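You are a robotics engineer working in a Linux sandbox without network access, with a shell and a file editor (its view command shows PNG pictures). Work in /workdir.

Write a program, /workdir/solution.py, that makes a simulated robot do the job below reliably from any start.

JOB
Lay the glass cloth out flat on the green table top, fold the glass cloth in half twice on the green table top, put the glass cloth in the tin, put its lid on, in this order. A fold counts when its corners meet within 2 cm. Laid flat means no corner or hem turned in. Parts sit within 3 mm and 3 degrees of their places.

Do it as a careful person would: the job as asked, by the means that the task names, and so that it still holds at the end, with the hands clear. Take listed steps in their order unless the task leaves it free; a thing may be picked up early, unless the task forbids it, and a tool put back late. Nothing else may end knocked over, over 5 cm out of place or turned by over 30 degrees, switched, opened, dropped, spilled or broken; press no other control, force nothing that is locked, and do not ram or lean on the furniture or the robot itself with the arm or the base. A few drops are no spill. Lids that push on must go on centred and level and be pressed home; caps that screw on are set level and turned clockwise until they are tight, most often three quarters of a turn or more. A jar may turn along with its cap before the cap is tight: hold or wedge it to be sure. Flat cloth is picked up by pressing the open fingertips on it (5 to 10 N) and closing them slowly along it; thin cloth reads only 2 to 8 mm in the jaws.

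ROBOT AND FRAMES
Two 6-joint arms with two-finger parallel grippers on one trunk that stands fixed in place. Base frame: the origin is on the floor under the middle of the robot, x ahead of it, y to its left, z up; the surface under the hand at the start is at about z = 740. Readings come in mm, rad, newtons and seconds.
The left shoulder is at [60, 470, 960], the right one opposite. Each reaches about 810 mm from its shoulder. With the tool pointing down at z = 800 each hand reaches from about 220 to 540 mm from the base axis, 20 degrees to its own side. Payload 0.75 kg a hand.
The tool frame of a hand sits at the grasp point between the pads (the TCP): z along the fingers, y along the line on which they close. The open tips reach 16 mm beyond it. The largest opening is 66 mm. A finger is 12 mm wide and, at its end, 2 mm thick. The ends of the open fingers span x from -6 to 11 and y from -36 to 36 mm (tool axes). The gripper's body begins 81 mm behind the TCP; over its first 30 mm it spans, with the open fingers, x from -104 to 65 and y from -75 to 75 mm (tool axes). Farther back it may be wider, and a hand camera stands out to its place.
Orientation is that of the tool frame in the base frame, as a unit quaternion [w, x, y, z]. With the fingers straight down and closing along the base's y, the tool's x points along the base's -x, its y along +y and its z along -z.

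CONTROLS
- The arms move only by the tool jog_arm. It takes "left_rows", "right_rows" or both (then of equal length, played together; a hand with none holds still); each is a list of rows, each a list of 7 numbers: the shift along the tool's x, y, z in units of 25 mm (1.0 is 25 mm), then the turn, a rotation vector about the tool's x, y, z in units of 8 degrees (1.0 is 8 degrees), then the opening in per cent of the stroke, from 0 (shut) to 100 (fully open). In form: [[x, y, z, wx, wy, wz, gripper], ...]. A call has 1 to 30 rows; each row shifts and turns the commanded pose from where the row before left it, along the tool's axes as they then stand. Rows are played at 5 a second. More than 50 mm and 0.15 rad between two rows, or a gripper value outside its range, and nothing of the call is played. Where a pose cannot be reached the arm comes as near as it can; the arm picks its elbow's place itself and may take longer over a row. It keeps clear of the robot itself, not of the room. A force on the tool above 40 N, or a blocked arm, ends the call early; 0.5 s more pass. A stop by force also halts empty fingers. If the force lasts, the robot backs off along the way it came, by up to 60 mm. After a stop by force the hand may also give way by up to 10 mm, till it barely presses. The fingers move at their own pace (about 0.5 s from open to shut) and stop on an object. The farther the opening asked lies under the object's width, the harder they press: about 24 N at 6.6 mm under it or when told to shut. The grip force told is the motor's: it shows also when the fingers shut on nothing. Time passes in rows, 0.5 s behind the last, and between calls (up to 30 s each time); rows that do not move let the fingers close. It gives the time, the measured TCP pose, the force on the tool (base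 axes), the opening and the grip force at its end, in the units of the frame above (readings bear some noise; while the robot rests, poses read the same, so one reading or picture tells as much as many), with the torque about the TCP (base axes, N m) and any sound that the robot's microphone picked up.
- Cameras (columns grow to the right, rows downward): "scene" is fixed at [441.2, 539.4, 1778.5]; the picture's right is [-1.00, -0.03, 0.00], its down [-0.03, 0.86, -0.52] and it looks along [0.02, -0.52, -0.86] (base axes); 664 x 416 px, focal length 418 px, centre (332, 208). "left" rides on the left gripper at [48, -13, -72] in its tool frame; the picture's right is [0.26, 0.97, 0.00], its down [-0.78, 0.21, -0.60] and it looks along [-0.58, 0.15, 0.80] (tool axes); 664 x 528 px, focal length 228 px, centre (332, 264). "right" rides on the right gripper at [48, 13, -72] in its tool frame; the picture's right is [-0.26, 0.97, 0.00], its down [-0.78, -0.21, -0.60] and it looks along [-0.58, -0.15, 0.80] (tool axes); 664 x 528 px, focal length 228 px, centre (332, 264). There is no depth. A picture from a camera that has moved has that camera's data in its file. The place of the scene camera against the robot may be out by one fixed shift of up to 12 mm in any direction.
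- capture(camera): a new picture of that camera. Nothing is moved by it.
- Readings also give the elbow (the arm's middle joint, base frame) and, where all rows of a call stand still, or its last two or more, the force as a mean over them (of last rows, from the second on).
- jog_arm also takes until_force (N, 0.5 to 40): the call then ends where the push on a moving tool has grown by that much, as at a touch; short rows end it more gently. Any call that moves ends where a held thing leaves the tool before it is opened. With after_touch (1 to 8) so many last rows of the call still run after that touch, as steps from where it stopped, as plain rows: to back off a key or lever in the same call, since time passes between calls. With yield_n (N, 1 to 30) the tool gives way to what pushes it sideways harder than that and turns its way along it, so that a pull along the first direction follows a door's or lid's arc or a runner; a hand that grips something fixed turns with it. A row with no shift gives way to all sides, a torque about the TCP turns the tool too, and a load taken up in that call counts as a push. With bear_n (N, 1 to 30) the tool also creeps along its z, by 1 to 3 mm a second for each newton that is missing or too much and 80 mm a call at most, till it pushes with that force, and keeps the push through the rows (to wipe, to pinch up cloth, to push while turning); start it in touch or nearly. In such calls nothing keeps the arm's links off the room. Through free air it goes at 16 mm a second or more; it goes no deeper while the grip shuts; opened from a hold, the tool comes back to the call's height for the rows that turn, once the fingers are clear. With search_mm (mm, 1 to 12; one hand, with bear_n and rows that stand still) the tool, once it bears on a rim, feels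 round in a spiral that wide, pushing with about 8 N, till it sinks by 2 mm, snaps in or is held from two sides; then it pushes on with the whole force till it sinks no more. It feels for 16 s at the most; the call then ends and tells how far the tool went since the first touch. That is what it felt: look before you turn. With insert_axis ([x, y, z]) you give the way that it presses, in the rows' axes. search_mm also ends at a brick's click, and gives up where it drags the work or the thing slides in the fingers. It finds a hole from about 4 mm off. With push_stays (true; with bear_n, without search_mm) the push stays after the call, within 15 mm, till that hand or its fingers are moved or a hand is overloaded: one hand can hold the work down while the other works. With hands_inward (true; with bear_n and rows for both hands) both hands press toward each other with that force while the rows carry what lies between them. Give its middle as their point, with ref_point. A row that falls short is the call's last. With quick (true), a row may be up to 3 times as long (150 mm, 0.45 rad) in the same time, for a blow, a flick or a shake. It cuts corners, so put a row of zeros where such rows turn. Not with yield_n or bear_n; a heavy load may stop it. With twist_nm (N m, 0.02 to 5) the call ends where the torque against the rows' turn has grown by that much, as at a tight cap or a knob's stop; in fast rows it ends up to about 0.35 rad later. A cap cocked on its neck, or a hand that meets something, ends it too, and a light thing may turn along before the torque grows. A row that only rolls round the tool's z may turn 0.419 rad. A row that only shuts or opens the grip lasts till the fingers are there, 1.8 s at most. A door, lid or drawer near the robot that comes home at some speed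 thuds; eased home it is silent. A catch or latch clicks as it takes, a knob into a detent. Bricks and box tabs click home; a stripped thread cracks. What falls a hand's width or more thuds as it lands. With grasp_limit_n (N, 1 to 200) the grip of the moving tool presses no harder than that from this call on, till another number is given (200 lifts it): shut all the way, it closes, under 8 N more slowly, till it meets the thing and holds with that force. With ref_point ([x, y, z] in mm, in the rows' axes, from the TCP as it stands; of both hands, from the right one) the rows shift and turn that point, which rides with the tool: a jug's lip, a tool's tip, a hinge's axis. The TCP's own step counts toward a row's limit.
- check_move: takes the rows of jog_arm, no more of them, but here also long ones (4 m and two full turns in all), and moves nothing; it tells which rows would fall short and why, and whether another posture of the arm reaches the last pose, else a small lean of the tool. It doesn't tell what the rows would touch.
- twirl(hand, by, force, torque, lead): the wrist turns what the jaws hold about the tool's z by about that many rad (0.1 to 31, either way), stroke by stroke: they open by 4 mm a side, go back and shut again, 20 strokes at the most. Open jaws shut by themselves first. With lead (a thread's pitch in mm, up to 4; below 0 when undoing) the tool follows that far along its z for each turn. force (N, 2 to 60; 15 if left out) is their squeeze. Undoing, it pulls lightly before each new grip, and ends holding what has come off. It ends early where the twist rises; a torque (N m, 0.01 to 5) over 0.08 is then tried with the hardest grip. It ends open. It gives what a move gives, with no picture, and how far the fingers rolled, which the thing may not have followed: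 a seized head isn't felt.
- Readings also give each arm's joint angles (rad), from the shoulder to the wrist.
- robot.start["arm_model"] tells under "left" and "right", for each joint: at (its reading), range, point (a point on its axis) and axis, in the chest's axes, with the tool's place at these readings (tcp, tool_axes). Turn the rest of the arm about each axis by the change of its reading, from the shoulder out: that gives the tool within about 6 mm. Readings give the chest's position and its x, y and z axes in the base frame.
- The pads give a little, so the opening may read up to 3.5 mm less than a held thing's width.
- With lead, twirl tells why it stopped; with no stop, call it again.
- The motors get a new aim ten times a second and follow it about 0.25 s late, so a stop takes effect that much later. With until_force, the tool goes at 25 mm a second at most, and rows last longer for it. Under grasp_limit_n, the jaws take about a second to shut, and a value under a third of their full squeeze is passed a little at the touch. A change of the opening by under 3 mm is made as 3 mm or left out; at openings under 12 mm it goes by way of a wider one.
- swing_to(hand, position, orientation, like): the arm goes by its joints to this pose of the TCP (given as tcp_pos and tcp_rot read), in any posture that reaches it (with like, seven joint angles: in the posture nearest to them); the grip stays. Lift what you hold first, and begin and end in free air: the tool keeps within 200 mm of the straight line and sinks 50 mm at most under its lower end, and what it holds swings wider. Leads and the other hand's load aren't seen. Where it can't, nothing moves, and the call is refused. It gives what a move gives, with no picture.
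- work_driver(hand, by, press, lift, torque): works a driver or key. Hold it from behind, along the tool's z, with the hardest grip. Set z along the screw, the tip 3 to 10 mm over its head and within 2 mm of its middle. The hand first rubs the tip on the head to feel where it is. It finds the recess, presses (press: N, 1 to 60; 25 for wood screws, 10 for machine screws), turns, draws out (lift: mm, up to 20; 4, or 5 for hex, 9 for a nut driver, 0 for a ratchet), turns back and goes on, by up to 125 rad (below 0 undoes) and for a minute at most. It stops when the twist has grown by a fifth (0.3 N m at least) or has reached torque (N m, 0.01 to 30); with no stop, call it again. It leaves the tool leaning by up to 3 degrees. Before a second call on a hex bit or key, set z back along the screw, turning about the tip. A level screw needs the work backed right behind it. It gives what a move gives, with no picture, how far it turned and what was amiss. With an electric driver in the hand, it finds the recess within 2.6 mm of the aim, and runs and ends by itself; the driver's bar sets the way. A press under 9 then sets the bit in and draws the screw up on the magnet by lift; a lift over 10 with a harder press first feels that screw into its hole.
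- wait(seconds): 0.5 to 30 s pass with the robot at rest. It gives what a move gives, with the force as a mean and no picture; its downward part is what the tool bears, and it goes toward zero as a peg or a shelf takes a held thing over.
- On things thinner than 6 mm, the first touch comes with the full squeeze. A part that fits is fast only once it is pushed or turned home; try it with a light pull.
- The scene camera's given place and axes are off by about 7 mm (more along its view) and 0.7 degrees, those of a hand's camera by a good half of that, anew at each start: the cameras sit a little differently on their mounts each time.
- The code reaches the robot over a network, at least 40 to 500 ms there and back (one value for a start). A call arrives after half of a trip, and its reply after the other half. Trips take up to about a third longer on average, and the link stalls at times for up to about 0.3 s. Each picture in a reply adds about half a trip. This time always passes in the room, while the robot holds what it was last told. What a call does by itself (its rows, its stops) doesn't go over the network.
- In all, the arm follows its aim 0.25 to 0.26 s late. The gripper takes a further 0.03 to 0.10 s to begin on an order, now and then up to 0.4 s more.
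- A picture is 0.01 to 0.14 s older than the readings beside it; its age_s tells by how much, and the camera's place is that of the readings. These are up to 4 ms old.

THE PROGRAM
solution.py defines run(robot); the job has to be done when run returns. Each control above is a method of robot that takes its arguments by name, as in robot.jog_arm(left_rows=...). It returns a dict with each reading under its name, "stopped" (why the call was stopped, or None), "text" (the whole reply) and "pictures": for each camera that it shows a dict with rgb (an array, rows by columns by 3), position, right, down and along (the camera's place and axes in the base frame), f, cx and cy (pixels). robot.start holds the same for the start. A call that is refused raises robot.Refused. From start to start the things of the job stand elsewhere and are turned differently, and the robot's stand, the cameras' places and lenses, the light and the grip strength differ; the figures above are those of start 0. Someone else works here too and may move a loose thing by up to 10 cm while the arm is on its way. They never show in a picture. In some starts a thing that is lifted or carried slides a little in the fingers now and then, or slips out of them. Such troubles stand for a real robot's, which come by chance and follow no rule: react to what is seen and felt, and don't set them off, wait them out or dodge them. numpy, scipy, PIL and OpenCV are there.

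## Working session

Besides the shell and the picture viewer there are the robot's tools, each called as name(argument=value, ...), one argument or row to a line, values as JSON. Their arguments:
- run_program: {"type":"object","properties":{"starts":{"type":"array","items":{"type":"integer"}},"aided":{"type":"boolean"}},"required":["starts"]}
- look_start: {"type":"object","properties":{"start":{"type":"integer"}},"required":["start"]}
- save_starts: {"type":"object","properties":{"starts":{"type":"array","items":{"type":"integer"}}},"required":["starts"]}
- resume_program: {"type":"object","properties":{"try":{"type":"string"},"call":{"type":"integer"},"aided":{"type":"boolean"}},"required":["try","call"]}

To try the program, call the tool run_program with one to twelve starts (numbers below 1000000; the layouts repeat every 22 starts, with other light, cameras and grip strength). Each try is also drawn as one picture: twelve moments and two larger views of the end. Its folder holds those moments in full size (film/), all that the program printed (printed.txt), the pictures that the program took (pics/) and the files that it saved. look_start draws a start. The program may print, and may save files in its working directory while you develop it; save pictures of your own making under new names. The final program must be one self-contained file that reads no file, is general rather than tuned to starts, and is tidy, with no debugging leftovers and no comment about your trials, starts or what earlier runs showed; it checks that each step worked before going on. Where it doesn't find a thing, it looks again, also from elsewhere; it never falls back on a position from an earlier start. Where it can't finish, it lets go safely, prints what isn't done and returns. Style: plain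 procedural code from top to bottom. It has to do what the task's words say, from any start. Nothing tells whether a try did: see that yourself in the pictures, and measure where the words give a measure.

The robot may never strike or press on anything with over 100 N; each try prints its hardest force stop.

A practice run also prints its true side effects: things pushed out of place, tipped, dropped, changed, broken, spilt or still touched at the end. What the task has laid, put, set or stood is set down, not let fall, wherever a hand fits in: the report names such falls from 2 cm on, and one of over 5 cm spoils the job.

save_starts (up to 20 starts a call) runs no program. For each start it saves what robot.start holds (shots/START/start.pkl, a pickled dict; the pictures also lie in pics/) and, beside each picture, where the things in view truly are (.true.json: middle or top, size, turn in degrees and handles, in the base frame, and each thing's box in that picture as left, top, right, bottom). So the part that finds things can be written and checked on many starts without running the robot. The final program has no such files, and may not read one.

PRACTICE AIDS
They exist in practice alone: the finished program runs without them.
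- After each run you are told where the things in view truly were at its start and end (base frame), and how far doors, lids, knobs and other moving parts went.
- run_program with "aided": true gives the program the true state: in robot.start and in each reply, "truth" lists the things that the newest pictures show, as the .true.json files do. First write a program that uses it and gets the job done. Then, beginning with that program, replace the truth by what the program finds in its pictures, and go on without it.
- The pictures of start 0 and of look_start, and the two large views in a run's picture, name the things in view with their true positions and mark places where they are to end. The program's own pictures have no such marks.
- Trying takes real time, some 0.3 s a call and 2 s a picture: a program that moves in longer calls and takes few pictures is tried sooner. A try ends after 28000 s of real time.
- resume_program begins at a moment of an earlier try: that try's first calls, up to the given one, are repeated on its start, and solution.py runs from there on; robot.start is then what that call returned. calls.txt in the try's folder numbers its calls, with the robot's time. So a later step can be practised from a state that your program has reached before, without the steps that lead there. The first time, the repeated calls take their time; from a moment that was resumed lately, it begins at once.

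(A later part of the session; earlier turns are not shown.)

```bash
cd /workdir; sed -n 1,330p dev/parts/p5*
```

```text
# ---------------------------------------------------------------- handling the cloth

NEAR_HEM = 258.0
CARRYING_ANGLES = np.mgrid[-120:121:10, -40:81:5, -40:41:10].reshape(3, -1)
CARRYING_AXES = tool_axes(*CARRYING_ANGLES)
# By what is pinched: its layers, the opening, how far inside the edges the outer fingertip and the
# fingers' middle come down at least, by how many degrees the outer finger dips, and how much standing upright counts.
PINCHES = {"corner": (1, 32.0, -3.0, 9.0, 0.0, 1.0), "top": (2, 32.0, 9.0, 14.0, 0.0, 1.0),
           "sheet": (1, 43.0, 0.0, 12.0, 0.0, 1.0), "pad": (4, 66.0, -9.0, 0.0, 4.8, 1.0),
           "free": (2, 43.0, -14.0, (0.0, 14.0), 2.5, 8.0), "joined": (2, 43.0, -14.0, (0.0, 12.0), 0.5, 1.0)}


def survey(centre=None):
    """Look at the whole cloth with both hands; returns its plan."""
    for attempt in range(4):
        if centre is None:
            if attempt:
                park(HANDS)
            view = table_view([snap("scene")], state["top"].mean(axis=0), 510, 3.0)
            if view["outline"] is None or view["area"] < 0.08 * CLOTH ** 2:
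                continue
            centre = view["centre"]
        travel({hand: viewpoint(hand, at(centre + [0, SIDE[hand] * 125], TABLE), 370,
                                heading=-SIDE[hand] * 90, low=15) for hand in HANDS})
        view = table_view([snap(camera) for camera in HANDS + ("scene",)], centre, 330, 1.5)
        true_cloth("survey")  #D
        if view["outline"] is None or view["area"] < 0.12 * CLOTH ** 2:
            centre = None
        elif np.linalg.norm(view["centre"] - centre) > 70 and attempt < 3:
            centre = view["centre"]
        else:
            return view
    raise Unfinished("the cloth is nowhere to be seen")


def spot_at(place, inward, edges, kind, care=1.0, **more):
    """How to pinch the cloth at a place on its outline, inside the edges that have these inward bearings.

    The fingers close along the last edge; care tells how much that matters.
    """
    how = zip(("layers", "opening", "margin", "inset", "dip", "upright"), PINCHES[kind])
    return dict(how, place=place, inward=inward, edges=np.array([direction(edge) for edge in edges]),
                heading=edges[-1], kind=kind, care=care, **more)


def corner_spot(corner, toward, kind="corner", **options):
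    """A spot in a corner, with the fingers closing along that edge which runs nearer to the bearing toward."""
    inward = corner["inward"]
    turn = np.copysign(45, wrapped(toward - inward))
    return dict(corner, **spot_at(corner["place"], inward, [inward + turn, inward - turn], kind, **options))


def hem_spots(left, right, **options):
    """The spots at which the hands take a hem by its corners."""
    run = bearing(left["place"] - right["place"])
    return {"left": corner_spot(left, run + 180, **options), "right": corner_spot(right, run, **options)}


def pinch_place(spot, axes=None):
    """The place between the open fingertips."""
    closing = direction(spot["heading"] + 90 if axes is None else bearing(axes[:, 1]))
    insets = np.maximum(spot["margin"] + spot["opening"] / 2 * np.abs(spot["edges"] @ closing), spot["inset"])
    return spot["place"] + insets @ spot["edges"]


def plan_pinch(spots):
    """The tool axes with which the hands can pinch their spots together and their cost, or None."""
    turn, tilt = (grid.ravel() for grid in np.meshgrid(np.arange(-180, 180, 5), np.arange(-20, 41, 4)))
    tips, ways = {}, {}
    for hand, spot in spots.items():
        tips[hand] = at(pinch_place(spot), TABLE)
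        heading = spot["heading"] + turn
        costs = (spot["upright"] * (tilt ** 2 / 30 + 0.3 * np.abs(tilt))
                 + spot["care"] * np.abs(wrapped(turn, 180))
                 + 0.15 * np.maximum(np.abs(wrapped(heading - azimuth(hand, tips[hand]))) - 75, 0))
        roll = spot["dip"] * spot["edges"][0] @ direction(heading + 90)
        ways[hand] = postures(hand, tips[hand], tool_axes(heading, tilt, roll), costs, 12)
    return keep_apart(tips, ways)


def over(spot, axes):
    return at(pinch_place(spot, axes), TABLE + 75) - at(axes[:, 2], 0) * 60, axes, STROKE


def hover_over(spots):
    """Bring the open hands over their spots. Returns the axes in which they are to pinch, or None."""
    axes, _ = plan_pinch(spots) or (None, None)
    arrived = axes and travel({hand: over(spots[hand], axes[hand]) for hand in spots}, height=865.0)
    return axes if arrived else None


def to_middle_line(view, spot, place):
    """The step along a spot's edge from a place on it to the cloth's middle line, which runs beside a stripe.

    It is nil for spots that are not meant to lie on that line.
    """
    if "stripe" not in spot:
        return np.zeros(2)
    steps = np.arange(-21, 21.1, 0.5)[:, None] * spot["stripe"]
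    profile = gaussian_filter1d(redness(view, place + STRIPE / 2 * spot["stripe"] + steps, spot["inward"]), 5)
    note("stripe", steps[np.argmax(profile)] @ spot["stripe"], 100 * profile.max(), 100 * np.median(profile))  #D
    return steps[np.argmax(profile)] * (profile.max() > np.median(profile) + 0.02)


def spot_below(hand, spot):
    """Find the corner or edge of a spot again from close by. Returns the spot as seen, or None."""
    view, inward = table_view([snap(hand)], spot["place"], 110, 0.7), direction(spot["inward"])
    costs = [(distance(c["place"], spot["place"]) + 0.3 * c["angles"][:2].mean()
              + 0.3 * abs(wrapped(c["inward"] - spot["inward"])), k, c)
             for k, c in enumerate(corners_of(view, widest=160))
             if distance(c["place"], spot["place"]) < 40 and abs(wrapped(c["inward"] - spot["inward"])) < 60]
    draw("hover" + hand[0], view, [spot["place"]], [(c["place"], c["place"] + 20 * direction(c["inward"])) for _, _, c in sorted(costs)[:1]])  #D
    note("corner", hand, spot["place"], costs and min(costs)[2])  #D
    if costs and len(spot["edges"]) == 2:
        return dict(spot, place=min(costs)[2]["place"])
    if view["outline"] is None or not view["seen"].any():
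        return None
    offsets = view["outline"][view["seen"]] - spot["place"]
    nearest = offsets[np.argmin(np.linalg.norm(offsets, axis=1))]
    place = spot["place"] + nearest @ inward * inward
    return dict(spot, place=place + to_middle_line(view, spot, place)) if np.linalg.norm(nearest) < 18 else None


def holds_cloth(hand):
    return 0.35 < grip_width(hand) < 14


def upward_force(hand):
    return state["readings"].get(hand + "_mean force", state["readings"][hand + "_force"])[2]


def press(places, floor=TABLE):
    """Lower the fingertips from just over a floor until they push on it.

    An arm gives way both up and outward, so its aim sinks and draws in alike.
    """
    free = {hand: upward_force(hand) for hand in places}
    out = {hand: place - state["shoulder"][hand][:2] for hand, place in places.items()}
    spring = {hand: (np.linalg.norm(out[hand]) / 430) ** 2 for hand in places}
    depths = {hand: 5 * spring[hand] - 1 for hand in places}
    for _ in range(6):
        move({hand: (at(places[hand] - 0.6 * (depths[hand] + 2) * unit(out[hand]), floor - depths[hand]), None, None)
              for hand in places}, speed=50, rest=3)
        weak = [hand for hand in places if upward_force(hand) - free[hand] < 5]
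        note("pressed", {hand: (pose_of(hand)[0] - at(place, TABLE), upward_force(hand) - free[hand]) for hand, place in places.items()})  #D
        if not weak:
            break
        depths.update({hand: depths[hand] + 2 + 2 * spring[hand] for hand in weak})


def close_slowly(spots):
    """Close the fingers a little with each row, so that the cloth rises between them.

    A hand moves and rolls meanwhile, so that its inner finger stays put and the outer one
    keeps to the table and pushes the edge. Returns by how much it moves.
    """
    paths, drift = {}, {}
    for hand, spot in spots.items():
        (tip, axes), inward = aim_of(hand), at(spot["edges"][0], 0)
        closing = at(direction(bearing(axes[:, 1])), 0)
        drift[hand], paths[hand] = (spot["opening"] / 2 - 2) * (closing @ inward) * closing - UP, []
        for share in (0.2, 0.4, 0.6, 0.8, 1.0):
            opening = spot["opening"] * (1 - share) + 24 * share
            roll = np.radians(spot["dip"]) * (spot["opening"] / max(opening, 28) - 1) * np.cross(inward, UP)
            paths[hand].append((tip + share * drift[hand], cv2.Rodrigues(roll)[0] @ axes, opening))
    if not follow(paths):
        move({hand: path[-1] for hand, path in paths.items()}, speed=60)
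    move({hand: (None, None, 14) for hand in spots})
    set_grip(spots, 0)
    return drift


def jammed(hand, layers):
    """Whether a piece of cloth stands crosswise between the fingers, so that they don't clamp the other layers."""
    return layers > 1 and grip_width(hand) > 2 * PLY * layers + 2.8


def landing_error(hand, spot):
    """The step that would take the fingers, which press on the cloth, to their place in a spot."""
    tip, inward = pose_of(hand)[0][:2], spot["edges"][0]
    if "stripe" in spot:
        return to_middle_line(table_view([snap(hand)], tip, 70, 0.7), spot, tip - spot["inset"] * inward)
    depth = depth_inside(table_view([snap(hand)], tip, 70, 0.7), tip, inward) if spot["dip"] else None
    note("depth", hand, depth)  #D
    return np.zeros(2) if depth is None else np.clip(spot["margin"] + spot["opening"] / 2 - depth, -12, 12) * inward


def press_on(spots, axes):
    """Press the open fingertips on the cloth at spots. Returns the places that the hands aim at for it.

    A first descent shows how far the arms trail; the second comes the same way and allows for it.
    """
    def descend(places, **options):
        follow({hand: [(at(place + 9 * direction(azimuth(hand, place) + 90), TABLE + 42),
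                        axes[hand], spots[hand]["opening"]), (at(place, TABLE + 24), None, None),
                       (at(place, TABLE + 11 + 2 * spots[hand]["layers"]), None, None)]
                for hand, place in places.items()}, speed=130, **options)

    aims = {hand: pinch_place(spot, axes[hand]) for hand, spot in spots.items()}
    descend(aims)
    places = {hand: 2 * aim - pose_of(hand)[0][:2] for hand, aim in aims.items()}
    astray = dict(places)
    for _ in range(4):
        descend(astray, rest=3)
        note("landing", {hand: pose_of(hand)[0] - at(aim, TABLE) for hand, aim in aims.items()})  #D
        press(astray, TABLE + 4 * any(spots[hand]["layers"] > 1 for hand in astray))
        for hand in list(astray):
            miss = landing_error(hand, spots[hand])
            if np.linalg.norm(miss) < 2.6:
                del astray[hand]
            else:
                astray[hand] = places[hand] = places[hand] + 0.8 * miss
        if not astray:
            break
    return places


def pinch(spots, places):
    """Close the fingers that press on spots, and lift the pleats a little."""
    state["pinched"].update({hand: pose_of(hand) for hand in spots})
    drift = close_slowly(spots)
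    for _ in range(2):
        stuck = [hand for hand, spot in spots.items() if jammed(hand, spot["layers"])]
        if stuck:
            note("REBITE", {hand: grip_width(hand) for hand in stuck})  #D
            set_grip(stuck, 22)
            set_grip(stuck, 0)
    note("closed", {hand: (pose_of(hand)[0] - at(place, TABLE), grip_width(hand)) for hand, place in places.items()})  #D
    move({hand: (at(place + drift[hand][:2], TABLE + 14), None, None) for hand, place in places.items()}, speed=60, rest=3)
    note("lifted", [grip_width(hand) for hand in places])  #D


def take(spots):
    """Look closely at spots, note where they are seen and pinch them. Returns whether all are held."""
    def failed_at(hands):
        state["failed"] += [spots[hand]["place"] for hand in hands]
        state["misses"] += 1
        return False

    axes = hover_over(spots)
    seen = {hand: axes and spot_below(hand, spot) for hand, spot in spots.items()}
    if not all(seen.values()):
        return failed_at(hand for hand in spots if not seen[hand])
    if not all(within_reach(hand, at(pinch_place(spot, axes[hand]), TABLE), axes[hand])
               for hand, spot in seen.items()):
        axes = hover_over(seen)
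        if not axes:
            return failed_at(spots)
    spots.update(seen)
    pinch(spots, press_on(spots, axes))
    for _ in range(2):
        empty = [hand for hand in spots if not holds_cloth(hand)]
        if not empty:
            break
        note("EMPTY", empty)  #D
        move({hand: over(spots[hand], axes[hand]) for hand in empty})
        for hand in empty:
            spot = spot_below(hand, spots[hand]) or spots[hand]
            spots[hand] = dict(spot, opening=min(spot["opening"] + 6, STROKE), inset=np.add(spot["inset"], 4))
        again = {hand: spots[hand] for hand in empty}
        pinch(again, press_on(again, axes))
    empty = [hand for hand in spots if not holds_cloth(hand)]
    if empty:
        let_go(spots)
        return failed_at(empty)
    state["failed"], state["misses"] = [], 0
    return True


def draw_up(hands, floor=TABLE):
    """Raise the open fingers out of the cloth, and part the hands if they are close."""
    tips = {hand: at(aim_of(hand)[0], floor + 90) for hand in hands}
    room = {hand: 40 * unit(tips[hand] - tips.get(OTHER[hand], tips[hand])) for hand in hands}
    follow({hand: [(drawn_in(hand, tip, aim_of(hand)[1]), None, None)
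                   for tip in (tips[hand] - 40 * UP, tips[hand] + room[hand] * (hands_apart() < 220))]
            for hand in hands}, speed=150)


def let_go(hands, floor=TABLE, opening=42):
    """Open the fingers just over a floor and draw them up."""
    move({hand: (at(aim_of(hand)[0], floor + 4 + 17 * abs(aim_of(hand)[1][2, 1])), None, None)
          for hand in hands}, speed=100)
    set_grip(hands, opening)
    draw_up(hands, floor)


def sweep_out():
    """Let go of a hem and brush its corners outward."""
    tips = {hand: aim_of(hand)[0][:2] for hand in HANDS}
    move({hand: (at(tips[hand], TABLE + 3), None, None) for hand in HANDS}, speed=100)
    set_grip(HANDS, 24)
    move({hand: (at(tips[hand] + 38 * unit(tips[hand] - tips[OTHER[hand]]), TABLE + 8), None, None)
          for hand in HANDS}, speed=70)
    draw_up(HANDS)


def ways_to_slide(hand, start, pivot, shift, turn, floor):
    """The ways (tips, axes, cost) in which a hand can turn what it presses at start about pivot and shift it."""
    shares = np.linspace(0, 1, 7)
    tips = np.array([at(pivot + share ** 1.5 * shift + about_z(share * turn)[:2, :2] @ (start - pivot), floor)
                     for share in shares])
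    for askew in range(-60, 61, 20):
        headings = azimuth(hand, tips[3]) + askew + (shares - 0.5) * turn
        tilts = [least_tilt(hand, tip, heading, margin=8) for tip, heading in zip(tips, headings)]
        if None not in tilts:
            yield tips, tool_axes(headings, tilts), max(tilts) + 0.1 * abs(askew)


def plan_slide(starts, *motion):
    """The cheapest ways by hand in which the hands slide the cloth without touching each other, or None."""
    pairings = product(*(ways_to_slide(hand, start, *motion) for hand, start in starts.items()))
    for ways in sorted(pairings, key=lambda ways: sum(cost for *_, cost in ways)):
        poses = {hand: list(zip(tips, axes)) for hand, (tips, axes, _) in zip(starts, ways)}
        balls = [[arm_balls(hand, *pose) for pose in poses[hand]] for hand in poses]
        if len(balls) == 1 or min(map(gap_between, *balls)) > 28:
            return poses
    return None


def slide(choices, pivot, shift, floor=TABLE):
    """Press the open fingertips on the cloth, then turn it about pivot and shift it on the floor.

    Of the choices (places by hand, turn) the first that the hands can follow is taken. Returns whether there is one.
    """
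    for starts, turn in choices:
        ways = plan_slide(starts, pivot, shift, turn, floor)
        if not ways:
            continue
        note("slide", starts, turn)  #D
```

```bash
cd /workdir; sed -n 331,640p dev/parts/p5*
```

```text
        goals = {hand: (way[0][0] + 90 * UP, way[0][1], 60) for hand, way in ways.items()}
        travel({hand: goals.get(hand, parking(hand)) for hand in HANDS})
        move({hand: (at(start, floor + 24), None, None) for hand, start in starts.items()}, speed=100, rest=3)
        press(starts, floor + 4)
        follow({hand: [(tip + aim_of(hand)[0] - way[0][0], axes, None) for tip, axes in way]
                for hand, way in ways.items()}, speed=70, rest=1)
        draw_up(starts, floor)
        state["spine"] += turn
        return True
    return False


def either_hand(place, turn=0.0):
    """The choices for sliding the cloth with one hand: the nearer hand and the whole turn first."""
    return [({hand: place}, share * turn) for share in (1.0, 0.5, 0.0)
            for hand in sorted(HANDS, key=lambda hand: -SIDE[hand] * place[1])]


def plan_carry(stations, start=None, upright=True, lean=0.0):
    """Paths through stations (tips by hand) that twist the held cloth least, and their cost.

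    The hands stand upright if they can, or else keep the tilt of their pinch; their fingers lean away
    from the robot by lean. Stations out of reach are left out; the cost is then endless.
    """
    def run_of(tips):
        return bearing(tips["left"] - tips["right"]) if len(tips) == 2 else 0.0

    poses = dict(start or {hand: aim_of(hand) for hand in stations[0]})
    paths, total = {hand: [] for hand in poses}, 0.0
    first_run = run_of({hand: tip for hand, (tip, _) in poses.items()})
    grip = {hand: heading_of(axes) - first_run for hand, (_, axes) in poses.items()}
    tilts = {hand: 0.0 if upright else bearing(-state["pinched"][hand][1][2, ::-2]) for hand in poses}
    for tips in stations:
        height = min(tip[2] for tip in tips.values()) - TABLE
        leaning = cv2.Rodrigues(-np.radians(lean) * at(direction(run_of(tips)), 0))[0]
        ways, weights = {}, [0.35 if upright else 2.5, 0, 0.25 if height > 45 else 2.0]
        for hand, (last_tip, last_axes) in poses.items():
            wanted = grip[hand] + run_of(tips)
            candidates = leaning @ about_z(wanted) @ CARRYING_AXES
            costs = (0.4 * angle_between(candidates, leaning @ tool_axes(wanted, tilts[hand]))
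                     + weights @ np.abs(CARRYING_ANGLES) + 0.25 * angle_between(candidates, last_axes))
            unwinding = np.abs(wrist_roll(hand, tips[hand], candidates) - wrist_roll(hand, last_tip, last_axes))
            ways[hand] = postures(hand, tips[hand], candidates, np.where(unwinding < 130, costs, np.inf))
        plan = keep_apart(tips, ways)
        total += plan[1] if plan else np.inf
        if plan:
            for hand in poses:
                poses[hand] = tips[hand], plan[0][hand]
                paths[hand].append((*poses[hand], None))
    return paths, total


def carry(stations, speed, **options):
    """Take the held cloth through stations. Returns whether it is still held."""
    paths, _ = plan_carry(stations, **options)
    if all(paths.values()):
        follow(paths, speed)
    return all(holds_cloth(hand) for hand in paths)


def dragging(ends, back, drop, floor=TABLE):
    """Stations on which cloth that hangs down by drop is dragged out from ends + back to ends."""
    return [{hand: at(end[:2] + share * np.asarray(back), floor + 7 + rise * drop)
             for hand, end in ends.items()} for share, rise in
            ((1.0, 1.11), (0.98, 1.02), (0.75, 0.82), (0.5, 0.55), (0.25, 0.24), (0.1, 0.07), (0.03, 0.01), (0, 0))]


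def abreast(x, z, span):
    """Tips for both hands holding a hem crosswise, z over the table."""
    return {hand: np.array([x, state["middle"] + SIDE[hand] * span / 2, TABLE + z]) for hand in HANDS}


def hands_apart():
    return np.linalg.norm(pose_of("left")[0] - pose_of("right")[0])


# ---------------------------------------------------------------- laying it flat

def lies_flat(view, leeway):
    """Whether the cloth is a full square with straight hems and all its corners out, give or take leeway."""
    corners = view["area"] > 0.9 * CLOTH ** 2 and rectangle(view, 0)
    note("flat?", corners and [np.array([c[k] for c in corners]) for k in ("side", "missing", "bend")])  #D
    return (bool(corners) and view["area"] > (1.015 - 0.004 * leeway) * CLOTH ** 2
            and all(corner["side"] > CLOTH - 5 - leeway and corner["missing"] < 11 + leeway
                    and corner["bend"] < 7 + leeway for corner in corners))


def bluntness(corner):
    return np.maximum(corner["angles"] - 95, 0).mean()


def failures_at(corner):
    """A cost for each time that pinching has failed there."""
    return 20 * sum(distance(corner["place"], place) < 25 for place in state["failed"])


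def likely_hems(view, luck):
    """The pairs of corners that most likely end one hem, the best first.

    In a heap the corners nearest the robot lie free. After the cloth has been laid,
    the corners that hung down (far: 1, near: -1) are truer than those that were held.
    Folded cloth has them across from its spine, where only the top layer is to be taken.
    Half open cloth has them at the ends of a straight side of full length.
    """
    corners, around, area = corners_of(view), len(view["outline"]), view["area"] / CLOTH ** 2
    heaped = area < 0.45
    for corner in corners:
        offset = corner["place"] - view["centre"]
        trailing = -offset @ direction(state["spine"]) if state["folds"] else offset[0] * (state["hung"] or -heaped)
        corner["doubt"] = luck() + failures_at(corner) + (
            0.5 * bluntness(corner) - 0.4 * trailing if heaped or state["folds"] else bluntness(corner) - 0.025 * trailing)
    options = []
    for left in corners:
        for right in corners:
            gap = left["place"] - right["place"]
            apart, length = abs(wrapped(left["index"] - right["index"], around)), np.linalg.norm(gap)
            askew = abs(wrapped(bearing(gap) - 90))
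            full = area < 0.8 and CLOTH - 35 < length and apart < 1.1 * length
            kind = "top" if state["folds"] or full and area < 0.62 else "corner"
            if 60 < length < CLOTH + 25 and askew < 115:
                options.append((left["doubt"] + right["doubt"] + 0.2 * askew
                                + (-45 if full else 200 * max(abs(apart / around - 0.24) - 0.06, 0)),
                                hem_spots(left, right, kind=kind, care=0.3 if heaped else 1.0)))
    options.sort(key=lambda option: option[0])
    note("options", [(o[0], o[1]["left"]["place"], o[1]["right"]["place"]) for o in options[:3]])  #D
    draw("survey", view, [c["place"] for c in corners], [(o[1]["left"]["place"], o[1]["right"]["place"]) for o in options[:1]])  #D
    return [hem for _, hem in options[:5]]


def length_of(hem):
    return np.linalg.norm(hem["left"]["place"] - hem["right"]["place"])


def pull_corner(pulls):
    """Do the cheapest of the pulls (cost, corner, where to) that a hand can."""
    for _, corner, end in sorted(pulls, key=lambda pull: pull[0] + failures_at(pull[1])):
        if (end[0] < NEAR_HEM + 55 or square_distance(end, state["tin"]) < TIN_HALF + 35
                or square_distance(end, state["lid"]) < LID_HALF + 25):
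            continue
        spot, stations = corner_spot(corner, corner["inward"], care=0.1), [at(end, TABLE + 20)]
        for hand in sorted(HANDS, key=lambda hand: -SIDE[hand] * (corner["place"][1] + end[1])):
            plan = plan_pinch({hand: spot})
            if plan and plan_carry([{hand: stations[0]}], {hand: over(spot, plan[0][hand])[:2]})[1] < np.inf:
                note("pull", hand, corner["place"], end)  #D
                park([OTHER[hand]])
                if take({hand: spot}):
                    carry([{hand: tip} for tip in [aim_of(hand)[0] + 35 * UP] + stations], 120)
                    let_go([hand])
                return
    state["misses"] += 1


def part_corners(view, hem):
    """Draw one end of a hem away from the other, so that there is room for both hands."""
    pulls = []
    for hand, corner in hem.items():
        for angle in range(0, 360, 20):
            for length in (90, 130):
                end = corner["place"] + length * direction(angle)
                gain = (np.linalg.norm(end - hem[OTHER[hand]]["place"])
                        + 0.3 * np.linalg.norm(end - view["centre"]))
                remote = np.linalg.norm(end - [360.0, state["middle"] / 2])
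                pulls.append((bluntness(corner) - gain + 0.3 * remote, corner, end))
    pull_corner(pulls)


def fetch_cloth(view, luck):
    """Draw the cloth by one corner toward where both hands reach it."""
    way = np.array([410.0, state["middle"] / 2]) - view["centre"]
    way = way if np.linalg.norm(way) > 40 else 90 * direction(180 + 10 * luck())
    pull_corner([(0.3 * bluntness(corner) - (corner["place"] - view["centre"]) @ unit(way) + luck(),
                  corner, np.maximum(corner["place"] + way + 25 * unit(way), [NEAR_HEM + 60, -np.inf]))
                 for corner in corners_of(view, widest=165)])


def stretch_hem():
    """Lift the cloth clear of the table and part the hands until its hem is just taut.

    Returns how far apart they are then, or None if the cloth slips out.
    """
    tips = {hand: aim_of(hand)[0] for hand in HANDS}
    span = min(hands_apart() - 8, CLOTH - 75)
    middle = (tips["left"] + tips["right"]) / 2
    lifted = {hand: middle + span / 2 * unit(tips[hand] - middle) + 80 * UP for hand in HANDS}
    held = carry([lifted, abreast(440, 200, span), abreast(440, 400, span)], 220)
    while held and span < CLOTH + 40:
        span += 24 if span < CLOTH - 100 else 12
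        held = carry([abreast(440, 400, span)], 120)
        note("span", span, hands_apart(), span - hands_apart())  #D
        if held and span - hands_apart() > 14:
            return hands_apart() + 2
    return span if held else None


def over_the_edge(end, span):
    """Stations on which the hanging cloth dips between table and stand and is drawn out to end.

    The table's edge wipes open what is turned under.
    """
    edge = state["top"][0, 0]
    return [abreast(x, z, span) for x, z in ((edge - 36, 365), (edge - 36, 250), (edge + 110, 205),
                                             (edge + 220, 100), (end - 45, 24), (end - 12, 10), (end, 7))]


def lay_out(span, inward):
    """Drag the hanging cloth onto the table and let go: away from the robot if that is asked for and can be done.

    Returns about where its centre lies.
    """
    ways = [] if inward else [over_the_edge(x, span) for x in (610, 595, 580)]
    ways += [dragging(abreast(NEAR_HEM + 10, 0, span), [x - NEAR_HEM - 10, 0], CLOTH - 10)
             for x in range(700, 400, -20)]
    stations = next((way for way in ways if plan_carry([way[0], way[-1]])[1] < 260), ways[-1])
    start, end = stations[0]["left"][0], stations[-1]["left"][0]
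    state["hung"] = 1 if start > end else -1
    note("lay", start, end)  #D
    if not carry(stations[:1], 200):
        return set_down()
    if carry(stations[1:], 200):
        sweep_out()
    else:
        let_go(HANDS)
    return np.array([end + np.clip(start - end, -CLOTH, CLOTH) / 2, state["middle"]])


def set_down():
    """After a slip, put back what a hand has barely lifted, or drag it out so that its corners come to show."""
    note("SLIPPED", {hand: (pose_of(hand)[0], grip_width(hand)) for hand in HANDS})  #D
    holding = [hand for hand in HANDS if holds_cloth(hand)]
    if len(holding) != 1:
        return let_go(holding) if holding else None
    hand, empty = holding[0], OTHER[holding[0]]
    tip, axes = aim_of(empty)
    move({empty: (drawn_in(empty, tip + [0, 60 * SIDE[empty], 60], axes), None, STROKE)})
    if aim_of(hand)[0][2] < TABLE + 170:
        carry([{hand: at(state["pinched"][hand][0], TABLE + 20)}], 120)
    else:
        park([empty])
        end = {hand: np.array([NEAR_HEM + 45, state["middle"] + 20 * SIDE[hand]])}
        carry(dragging(end, [330, 0], 1.25 * CLOTH), 200)
    let_go([hand])


def turn_cloth(view, turn):
    """Turn the cloth about its centre, and draw that to the middle of the table."""
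    note("TURN", view["centre"], turn)  #D
    on_cloth = view["outline"][np.argmin(distance(view["outline"], view["centre"]))]
    if cv2.pointPolygonTest(view["outline"].astype(np.float32), view["centre"].tolist(), False) > 0:
        on_cloth = view["centre"]
    slide(either_hand(on_cloth, turn), on_cloth, [420.0, max(state["middle"], beside_tin() + 245)] - view["centre"])


def hang_and_lay(view, hem):
    """Lift the cloth by the hem that the hands hold and drag it out. Returns about where it lies then, or None.

    Cloth that was folded twice is still folded once afterwards.
    """
    area, run = view["area"] / CLOTH ** 2, hem["left"]["place"] - hem["right"]["place"]
    inward = area < 0.6 or (view["centre"] - hem["right"]["place"]) @ [run[1], -run[0]] > 0
    inward = inward and not (state["hung"] > 0 and area > 0.93 and state["lays"] > 1)
    open_to = np.sign(run @ direction(state["spine"] - 90 * SIDE[state["free"]]))
    span = stretch_hem()
    state.update(lays=state["lays"] + 1, pulls=0, spine=-90 * open_to,
                 folds=int(state["folds"] == 2 and bool(span) and span < 0.7 * CLOTH))
    return lay_out(span, inward) if span else set_down()


def spread(view, luck):
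    """One step toward a flat cloth: hang it by a hem and drag it out, or draw it to where that can be done.

    Returns about where it lies then, or None.
    """
    hems, centre = likely_hems(view, luck), view["centre"]
    hem = next((hem for hem in hems if plan_pinch(hem)), None)
    is_best = hem and (abs(length_of(hem) - length_of(hems[0])) < 0.01
                       or view["area"] > 0.9 * CLOTH ** 2 and length_of(hem) > CLOTH - 25)
    opened = hems and (view["area"] > 0.6 * CLOTH ** 2 or length_of(hems[0]) > CLOTH - 35)
    may_pull = state["pulls"] < 2
    state["pulls"] += 1
    if state["misses"] > 1:
        turn_cloth(view, 45)
        centre, state["misses"] = None, 0
    elif hems and length_of(hems[0]) < 150 and abs(centre[1] - state["middle"] / 2) < 170 and may_pull:
        part_corners(view, hems[0])
        state["folds"] = 0
    elif opened and not is_best and may_pull:
        turn_cloth(view, wrapped(180 - bearing((hems[0]["left"]["place"] + hems[0]["right"]["place"]) / 2 - centre)))
        centre, state["hung"] = None, -1
    elif hem is None or not is_best and may_pull:
        fetch_cloth(view, luck)
        centre, state["hung"], state["folds"] = None, 0, 0
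    elif take(hem):
        centre = hang_and_lay(view, hem)
    return centre
```

```bash
cd /workdir; cat dev/parts/p6*; cat dev/parts/p9*
```

```text
# ---------------------------------------------------------------- folding

FAR_END = 434.0
GRIP_DEPTH = 28.0


def middle_spots(view, corners):
    """The spots at which the hands take the cloth on the line that halves it.

    That line runs beside a stripe, on the side toward the end whose hem is red.
    """
    near_left, near_right, far_right, far_left = (corner["place"] for corner in corners)
    left, right = (near_left + far_left) / 2, (near_right + far_right) / 2
    along = unit(far_left + far_right - near_left - near_right)
    across = bearing(along) + 90
    ends = [(near_right + 0.25 * (near_left - near_right), 1), (far_right + 0.25 * (far_left - far_right), -1)]
    near, far = (redness(view, end + way * np.arange(-2.0, 16.0)[:, None] * along, across).sum() for end, way in ends)
    note("ends", near, far)  #D
    stripe = along if near > far else -along
    return {"left": spot_at(left, across + 180, [across + 180], "sheet", care=5.0, stripe=stripe),
            "right": spot_at(right, across, [across], "sheet", care=5.0, stripe=stripe)}


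def holding(centre, turn, span, z):
    """Tips for both hands holding a line of cloth, turned from crosswise by turn, z over the table."""
    return {hand: at(np.add(centre, SIDE[hand] * span / 2 * direction(turn + 90)), TABLE + z) for hand in HANDS}


def held_line():
    """The middle between the hands, how far their line is turned from crosswise, and its length."""
    left, right = (aim_of(hand)[0][:2] for hand in HANDS)
    return (left + right) / 2, bearing(left - right) - 90, hands_apart()


def fold_in_half(spots):
    """Lift the cloth by its middle line until its halves hang together, and drag it out over the table's edge.

    That wipes open what is turned under. Returns whether the cloth was pinched.
    """
    if not take(spots):
        return False
    middle, lie, span = held_line()
    true_cloth("taken", True); note("grips", [grip_width(hand) for hand in HANDS], span)  #D
    edge, y = state["top"][0, 0], state["middle"]
    hanging = [holding(middle, lie, span, z) for z in (40, 120, 210)]
    hanging += [holding([edge + x, y], 0, span, z) for x, z in ((60, 210), (-36, 210), (-36, 120), (55, 112))]
    dragged = [holding([edge + x, y], 0, span, z) for x, z in ((135, 72), (195, 34), (230, 15), (245, 11))]
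    if carry(hanging, 120, upright=False) and carry(dragged, 120, upright=False, lean=-30):
        let_go(HANDS, opening=STROKE)
    else:
        set_down()
    return True


def turn_strip(view):
    """Turn the strip, pressing on both its halves, until it points at the robot.

    Returns where its centre goes, or None if the hands can't do it.
    """
    goal = np.array([458.0, max(0.0, beside_tin() + 130) + 0.3 * min(state["middle"], 0)])
    choices = []
    for reach in (100, 80):
        for spine in (-90, 90) if state["middle"] <= 0 else (90, -90):
            turn = wrapped(spine - state["spine"])
            far = "left" if turn < 0 else "right"
            outward = direction(-turn)
            if abs(turn) < 120:
                choices.append(({far: view["centre"] + reach * outward, OTHER[far]: view["centre"] - 125 * outward}, turn))
    return goal if slide(choices, view["centre"], goal - view["centre"]) else None


def end_spots(corners):
    """The spots at which the hands take the strip's near end; the fingers close along the strip.

    It is noted which hand gets the corner at which the layers lie free of each other.
    """
    near, far = (corners[0], corners[3]), (corners[1], corners[2])
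    if near[0]["place"][0] > far[0]["place"][0]:
        near, far = far, near
    along = bearing(far[0]["place"] - near[0]["place"])
    joined, free = (corner_spot(corner, along, kind, care=5.0) for corner, kind in zip(near, ("joined", "free")))
    state["free"] = "left" if free["place"][1] > joined["place"][1] else "right"
    return {hand: free if hand == state["free"] else joined for hand in HANDS}


def holds_both_layers():
    """Whether the hands hold the strip's end, and the one at the free corner two layers of it."""
    free = state["free"]
    return holds_cloth(OTHER[free]) and grip_width(free) > 1.6 * PLY and not jammed(free, 2)


def lies_bare(hand, spot):
    """Whether the table shows where the corner of a spot lay, so that no layer was left behind."""
    shot = snap(hand)
    points = spot["place"] + np.mgrid[4:23:2, 6:31:2].reshape(2, -1).T @ spot["edges"]
    pixels = project(shot, np.c_[points, np.full(len(points), TABLE)])
    white, green = (map_coordinates(shot[key].astype(float), pixels.T[::-1], order=0).mean() for key in ("white", "green"))
    note("bare?", hand, white, green)  #D
    return white < 0.2 * green


def brush_open(hem, outward):
    """Brush a pinched hem open, which is to lie at these places by hand: outward is 1 or -1 (toward the robot).

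    One finger of each hand holds the cloth down; the other skims over the hem and then presses it flat.
    """
    run = bearing(hem["left"] - hem["right"])
    way = outward * at(direction(run - 90), 0)
    places = {hand: place[:2] - 48 * way[:2] for hand, place in hem.items()}
    paths, _ = plan_carry([{hand: at(place, TABLE + z) for hand, place in places.items()} for z in (70, 24)],
                          upright=False, lean=5 * outward)
    follow({hand: [(tip, axes, 12) for tip, axes, _ in path] for hand, path in paths.items()}, speed=100, rest=3)
    press(places, TABLE + 4)
    ends("pressed")  #D
    level = cv2.Rodrigues(np.radians(6.5) * np.cross(UP, way))[0]
    for hand in HANDS:
        (tip, axes), place = aim_of(hand), pose_of(hand)[0][:2]
        depth = depth_inside(table_view([snap(hand)], place, 80, 0.7, TABLE + 4), place, -way[:2])
        stroke = np.clip((depth or 48) - 15, 25, STROKE - 13)
        note("stroke", hand, depth)  #D
        paths[hand] = [(tip + share * stroke * (way / 2 + 0.04 * UP), None, 12 + share * stroke)
                       for share in np.linspace(0.2, 1, 5)] + [(None, level @ axes, None)]
    follow(paths, rest=3)
    ends("brushed")  #D
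    draw_up(HANDS)


def lift_end(spots):
    """Pinch the strip's end and lift it. Unless both layers come up, it is put back. Returns whether they do."""
    if not take(spots):
        return False
    middle, lie, span = held_line()
    ends("taken", spots)  #D
    if holds_both_layers():
        carry([holding(middle + 35 * direction(lie), lie, span, 60)], 80, upright=False)
        ends("lifted")  #D
        if holds_both_layers() and lies_bare(state["free"], spots[state["free"]]):
            return True
        carry([holding(middle - 8 * direction(lie), lie, span, 20)], 80, upright=False)
    let_go(HANDS, TABLE + 5, 34)
    brush_open(holding(middle - GRIP_DEPTH * direction(lie), lie, span - 6, 0), -1)
    ends("back")  #D
    return False


def far_corner(y):
    """The free corner of the strip's far end and the strip's bearing there, or None."""
    view = table_view([snap(hand) for hand in HANDS], [FAR_END + 85, y], 170, 1.0, TABLE + 4)
    draw("lower", view)  #D
    if view["outline"] is None:
        return None
    outline = view["outline"]
    left, right = (np.argmax(outline @ direction(45 * SIDE[hand])) for hand in HANDS)
    end = np.roll(outline, -right, axis=0)[:(left - right) % len(outline) + 1]
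    if not 110 < len(end) < 260:
        return None
    lie = bearing(end[-45:-15].mean(axis=0) - end[15:45].mean(axis=0)) - 90
    note("lower", end[-1], end[0], lie, len(end))  #D
    return end[-1 if state["free"] == "left" else 0], lie


def short_of(corner, lie, span, short, z, inset=15):
    """Tips that hold the strip's end short of the far end, which has this free corner, and z over the table."""
    middle = corner - SIDE[state["free"]] * (inset + span / 2) * direction(lie + 90)
    return holding(middle - short * direction(lie), lie, span, z)


def fold_again():
    """Draw the strip's lifted end toward the robot, then roll it over onto the other end.

    The fingers lean after it, so that they do not crease it. Returns whether the ends were laid on each other.
    """
    ((_, y), _, span), free = held_line(), state["free"]
    carry([holding([x, y], -3 * SIDE[free], span, z) for x, z in ((280, 130), (215, 185))], 100, upright=False)
    carry([holding([FAR_END - 150, y], 0, span, 160)], 100, upright=False, lean=-10)
    station = holding([FAR_END - 85, y], 0, span, 112)
    for _ in range(2):
        carry([station], 100, upright=False, lean=-25)
        move({hand: (None, None, None) for hand in HANDS}, rest=1)
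        ends("out")  #D
        end = holds_both_layers() and far_corner(held_line()[0][1])
        if not end:
            set_down()
            return False
        last, station = station, short_of(*end, span, 85, 112)
        if distance(station[free], last[free]) < 18:
            break
    carry([short_of(*end, span, GRIP_DEPTH + short, z) for short, z in ((20, 72), (4, 35))], 70, upright=False, lean=-30)
    move({hand: (None, None, None) for hand in HANDS}, rest=1)
    goals = short_of(*end, span, GRIP_DEPTH, 15)
    trail = (aim_of(free)[0] - pose_of(free)[0]) * [1, 1, 0]
    move({hand: (goals[hand] + trail, None, None) for hand in HANDS}, speed=50, rest=1)
    ends("laid"); note("AIM", trail, [pose_of(hand)[0] - goals[hand] for hand in HANDS])  #D
    held = holds_both_layers()
    move({hand: (aim_of(hand)[0] + 7 * UP, None, 28) for hand in HANDS}, rest=3)
    carry([short_of(*end, span, 0, 70)], 80, upright=False, lean=-25)
    ends("up")  #D
    brush_open(short_of(*end, span - 4, 0, 0, inset=17), 1)
    ends("done")  #D
    return held


def corners_meet(view, corners):
    """Whether the top layer's stripes run straight up to the free corner of cloth that is folded twice."""
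    beside, corner, behind = (corners[k]["place"] for k in ((2, 3, 0) if state["free"] == "left" else (3, 2, 1)))
    edges = unit(behind - corner), unit(beside - corner)
    stripes = [first_stripe(view, corner, *ways) for ways in (edges, edges[::-1])]
    note("stripes", stripes)  #D
    return all(-10 < start < 15 and regularity > 0.5 for start, regularity in stripes)


def folded_corners(view):
    """The corners of the folded cloth, beginning with those of its spine, or None if its layers are astray.

    It is a rectangle of the right size only if its layers lie on each other.
    """
    if state["folds"] == 1:
        _, (length, width), angle = cv2.minAreaRect(view["outline"].astype(np.float32))
        state["spine"] += wrapped(angle + 90 * (length > width) - state["spine"], 180)
    corners = rectangle(view, state["spine"] + 180)
    note("folded?", corners and [np.array([c[k] for c in corners]) for k in ("side", "missing", "bend")])  #D
    if not corners or not all(-32 < corner["side"] - side < 21 and corner["missing"] < 18
                              for corner, side in zip(corners, (CLOTH / state["folds"], CLOTH / 2) * 2)):
        return None
    state["spine"] = bearing(corners[2]["place"] - corners[3]["place"]) - 90
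    return corners if state["folds"] == 1 or corners_meet(view, corners) else None

# ---------------------------------------------------------------- the job

STEPS = ("laying the cloth flat", "folding it twice", "putting it in the tin", "putting the lid on")
ROUNDS, TRIES = 24, 5


def begin(robot):
    start = robot.start
    state.clear()
    state.update({"robot": robot, "readings": start, "sightings": [], "table colour": {}, "adrift": set(),
                  "pinched": {}, "failed": [], "misses": 0, "hung": 0, "pulls": 0, "lays": 0, "done": 0,
                  "folds": 0, "spine": 0.0, "free": "left",
                  "offsets": {camera: np.zeros(6) for camera in ("scene",) + HANDS},
                  "mount": {hand: np.zeros(3) for hand in HANDS},
                  "mounts seen": {hand: [] for hand in HANDS}})
    state["shoulder"] = {hand: np.add(start["chest position"], start["arm_model"][hand]["point"][1])
                         for hand in HANDS}
    state["aim"] = {hand: read_pose(hand) for hand in HANDS}
    state["opening"] = {hand: 100.0 for hand in HANDS}
    for hand in HANDS:
        prepare(hand, start["pictures"][hand])


def lay_fold_and_stow():
    """Look at the cloth and do what comes next for it, until it lies folded in the tin."""
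    generator = np.random.default_rng(0)
    centre, spreads, leeway, tries = None, 0, 0, 0
    for _ in range(ROUNDS):
        view = survey(centre)
        note("ROUND", state["folds"], spreads, "area", view["area"] / CLOTH ** 2); draw("round", view); pairs("NOW"); dump_state("r%d" % _); out_of_time()  #D
        folded = state["folds"] and tries < TRIES and folded_corners(view)
        flat = lies_flat(view, leeway) and middle_spots(view, rectangle(view, 0))
        centre, tries = view["centre"], tries + 1
        if folded and state["folds"] == 2:
            state["done"] = 2
            measure_tin(state["tin"])
            facing, centre = runway()
            turn = wrapped(facing + 180 - state["spine"])
            if distance(view["centre"], centre) > 30 or abs(turn) > 12:
                slide(either_hand(view["centre"], turn), view["centre"], centre - view["centre"])
            elif draw_into_tin(spine_spot(folded, (0, 0, 0, 25, -25, 0)[tries])):
                if lies_folded_in_tin():
                    return
                empty_tin()
                centre = None
        elif folded:
            spots = end_spots(folded)
            if abs(wrapped(state["spine"] - 90, 180)) > 20 or not plan_pinch(spots):
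                centre = turn_strip(view)
            elif lift_end(spots):
                tries = 0 if fold_again() else TRIES
                centre = np.array([FAR_END - CLOTH / 4, centre[1]])
                state.update(folds=2, spine=180.0)
        elif flat and plan_pinch(flat):
            state["done"] = 1
            if fold_in_half(flat):
                centre, tries = np.array([state["top"][0, 0] + 160, state["middle"]]), 0
                state.update(folds=1, spine=0.0)
        else:
            leeway = min(leeway + 4 * lies_flat(view, 12), 10)
            centre = spread(view, lambda: generator.normal(0, 0.7 * spreads))
            spreads, tries, state["done"] = min(spreads + 1, 6), TRIES, 0
    raise Unfinished("the cloth does not come to lie as it should")


def let_go_safely():
    """Lower what the hands still hold until it rests, and open them."""
    for hand in HANDS:
        if state["opening"][hand] == 0:
            rest = KNOB_TOP - 22 if holds_knob(hand) else TABLE + 10
            move({hand: (at(aim_of(hand)[0], rest), None, None)}, speed=100, until_force=20)
            set_grip([hand], STROKE)
            move({hand: (aim_of(hand)[0] + 80 * UP, None, None)})


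def run(robot):
    begin(robot)
    try:
        make_room()
        lay_fold_and_stow()
        state["done"] = 3
        put_lid_on()
    except (Unfinished, robot.Refused) as trouble:
        print("Not done: %s (%s)." % (", ".join(STEPS[state["done"]:]), trouble))
        note("UNFINISHED", trouble)  #D
        let_go_safely()
    park(HANDS)
    pairs("FINAL"); true_thing("tin"); true_thing("tin lid")  #D
```

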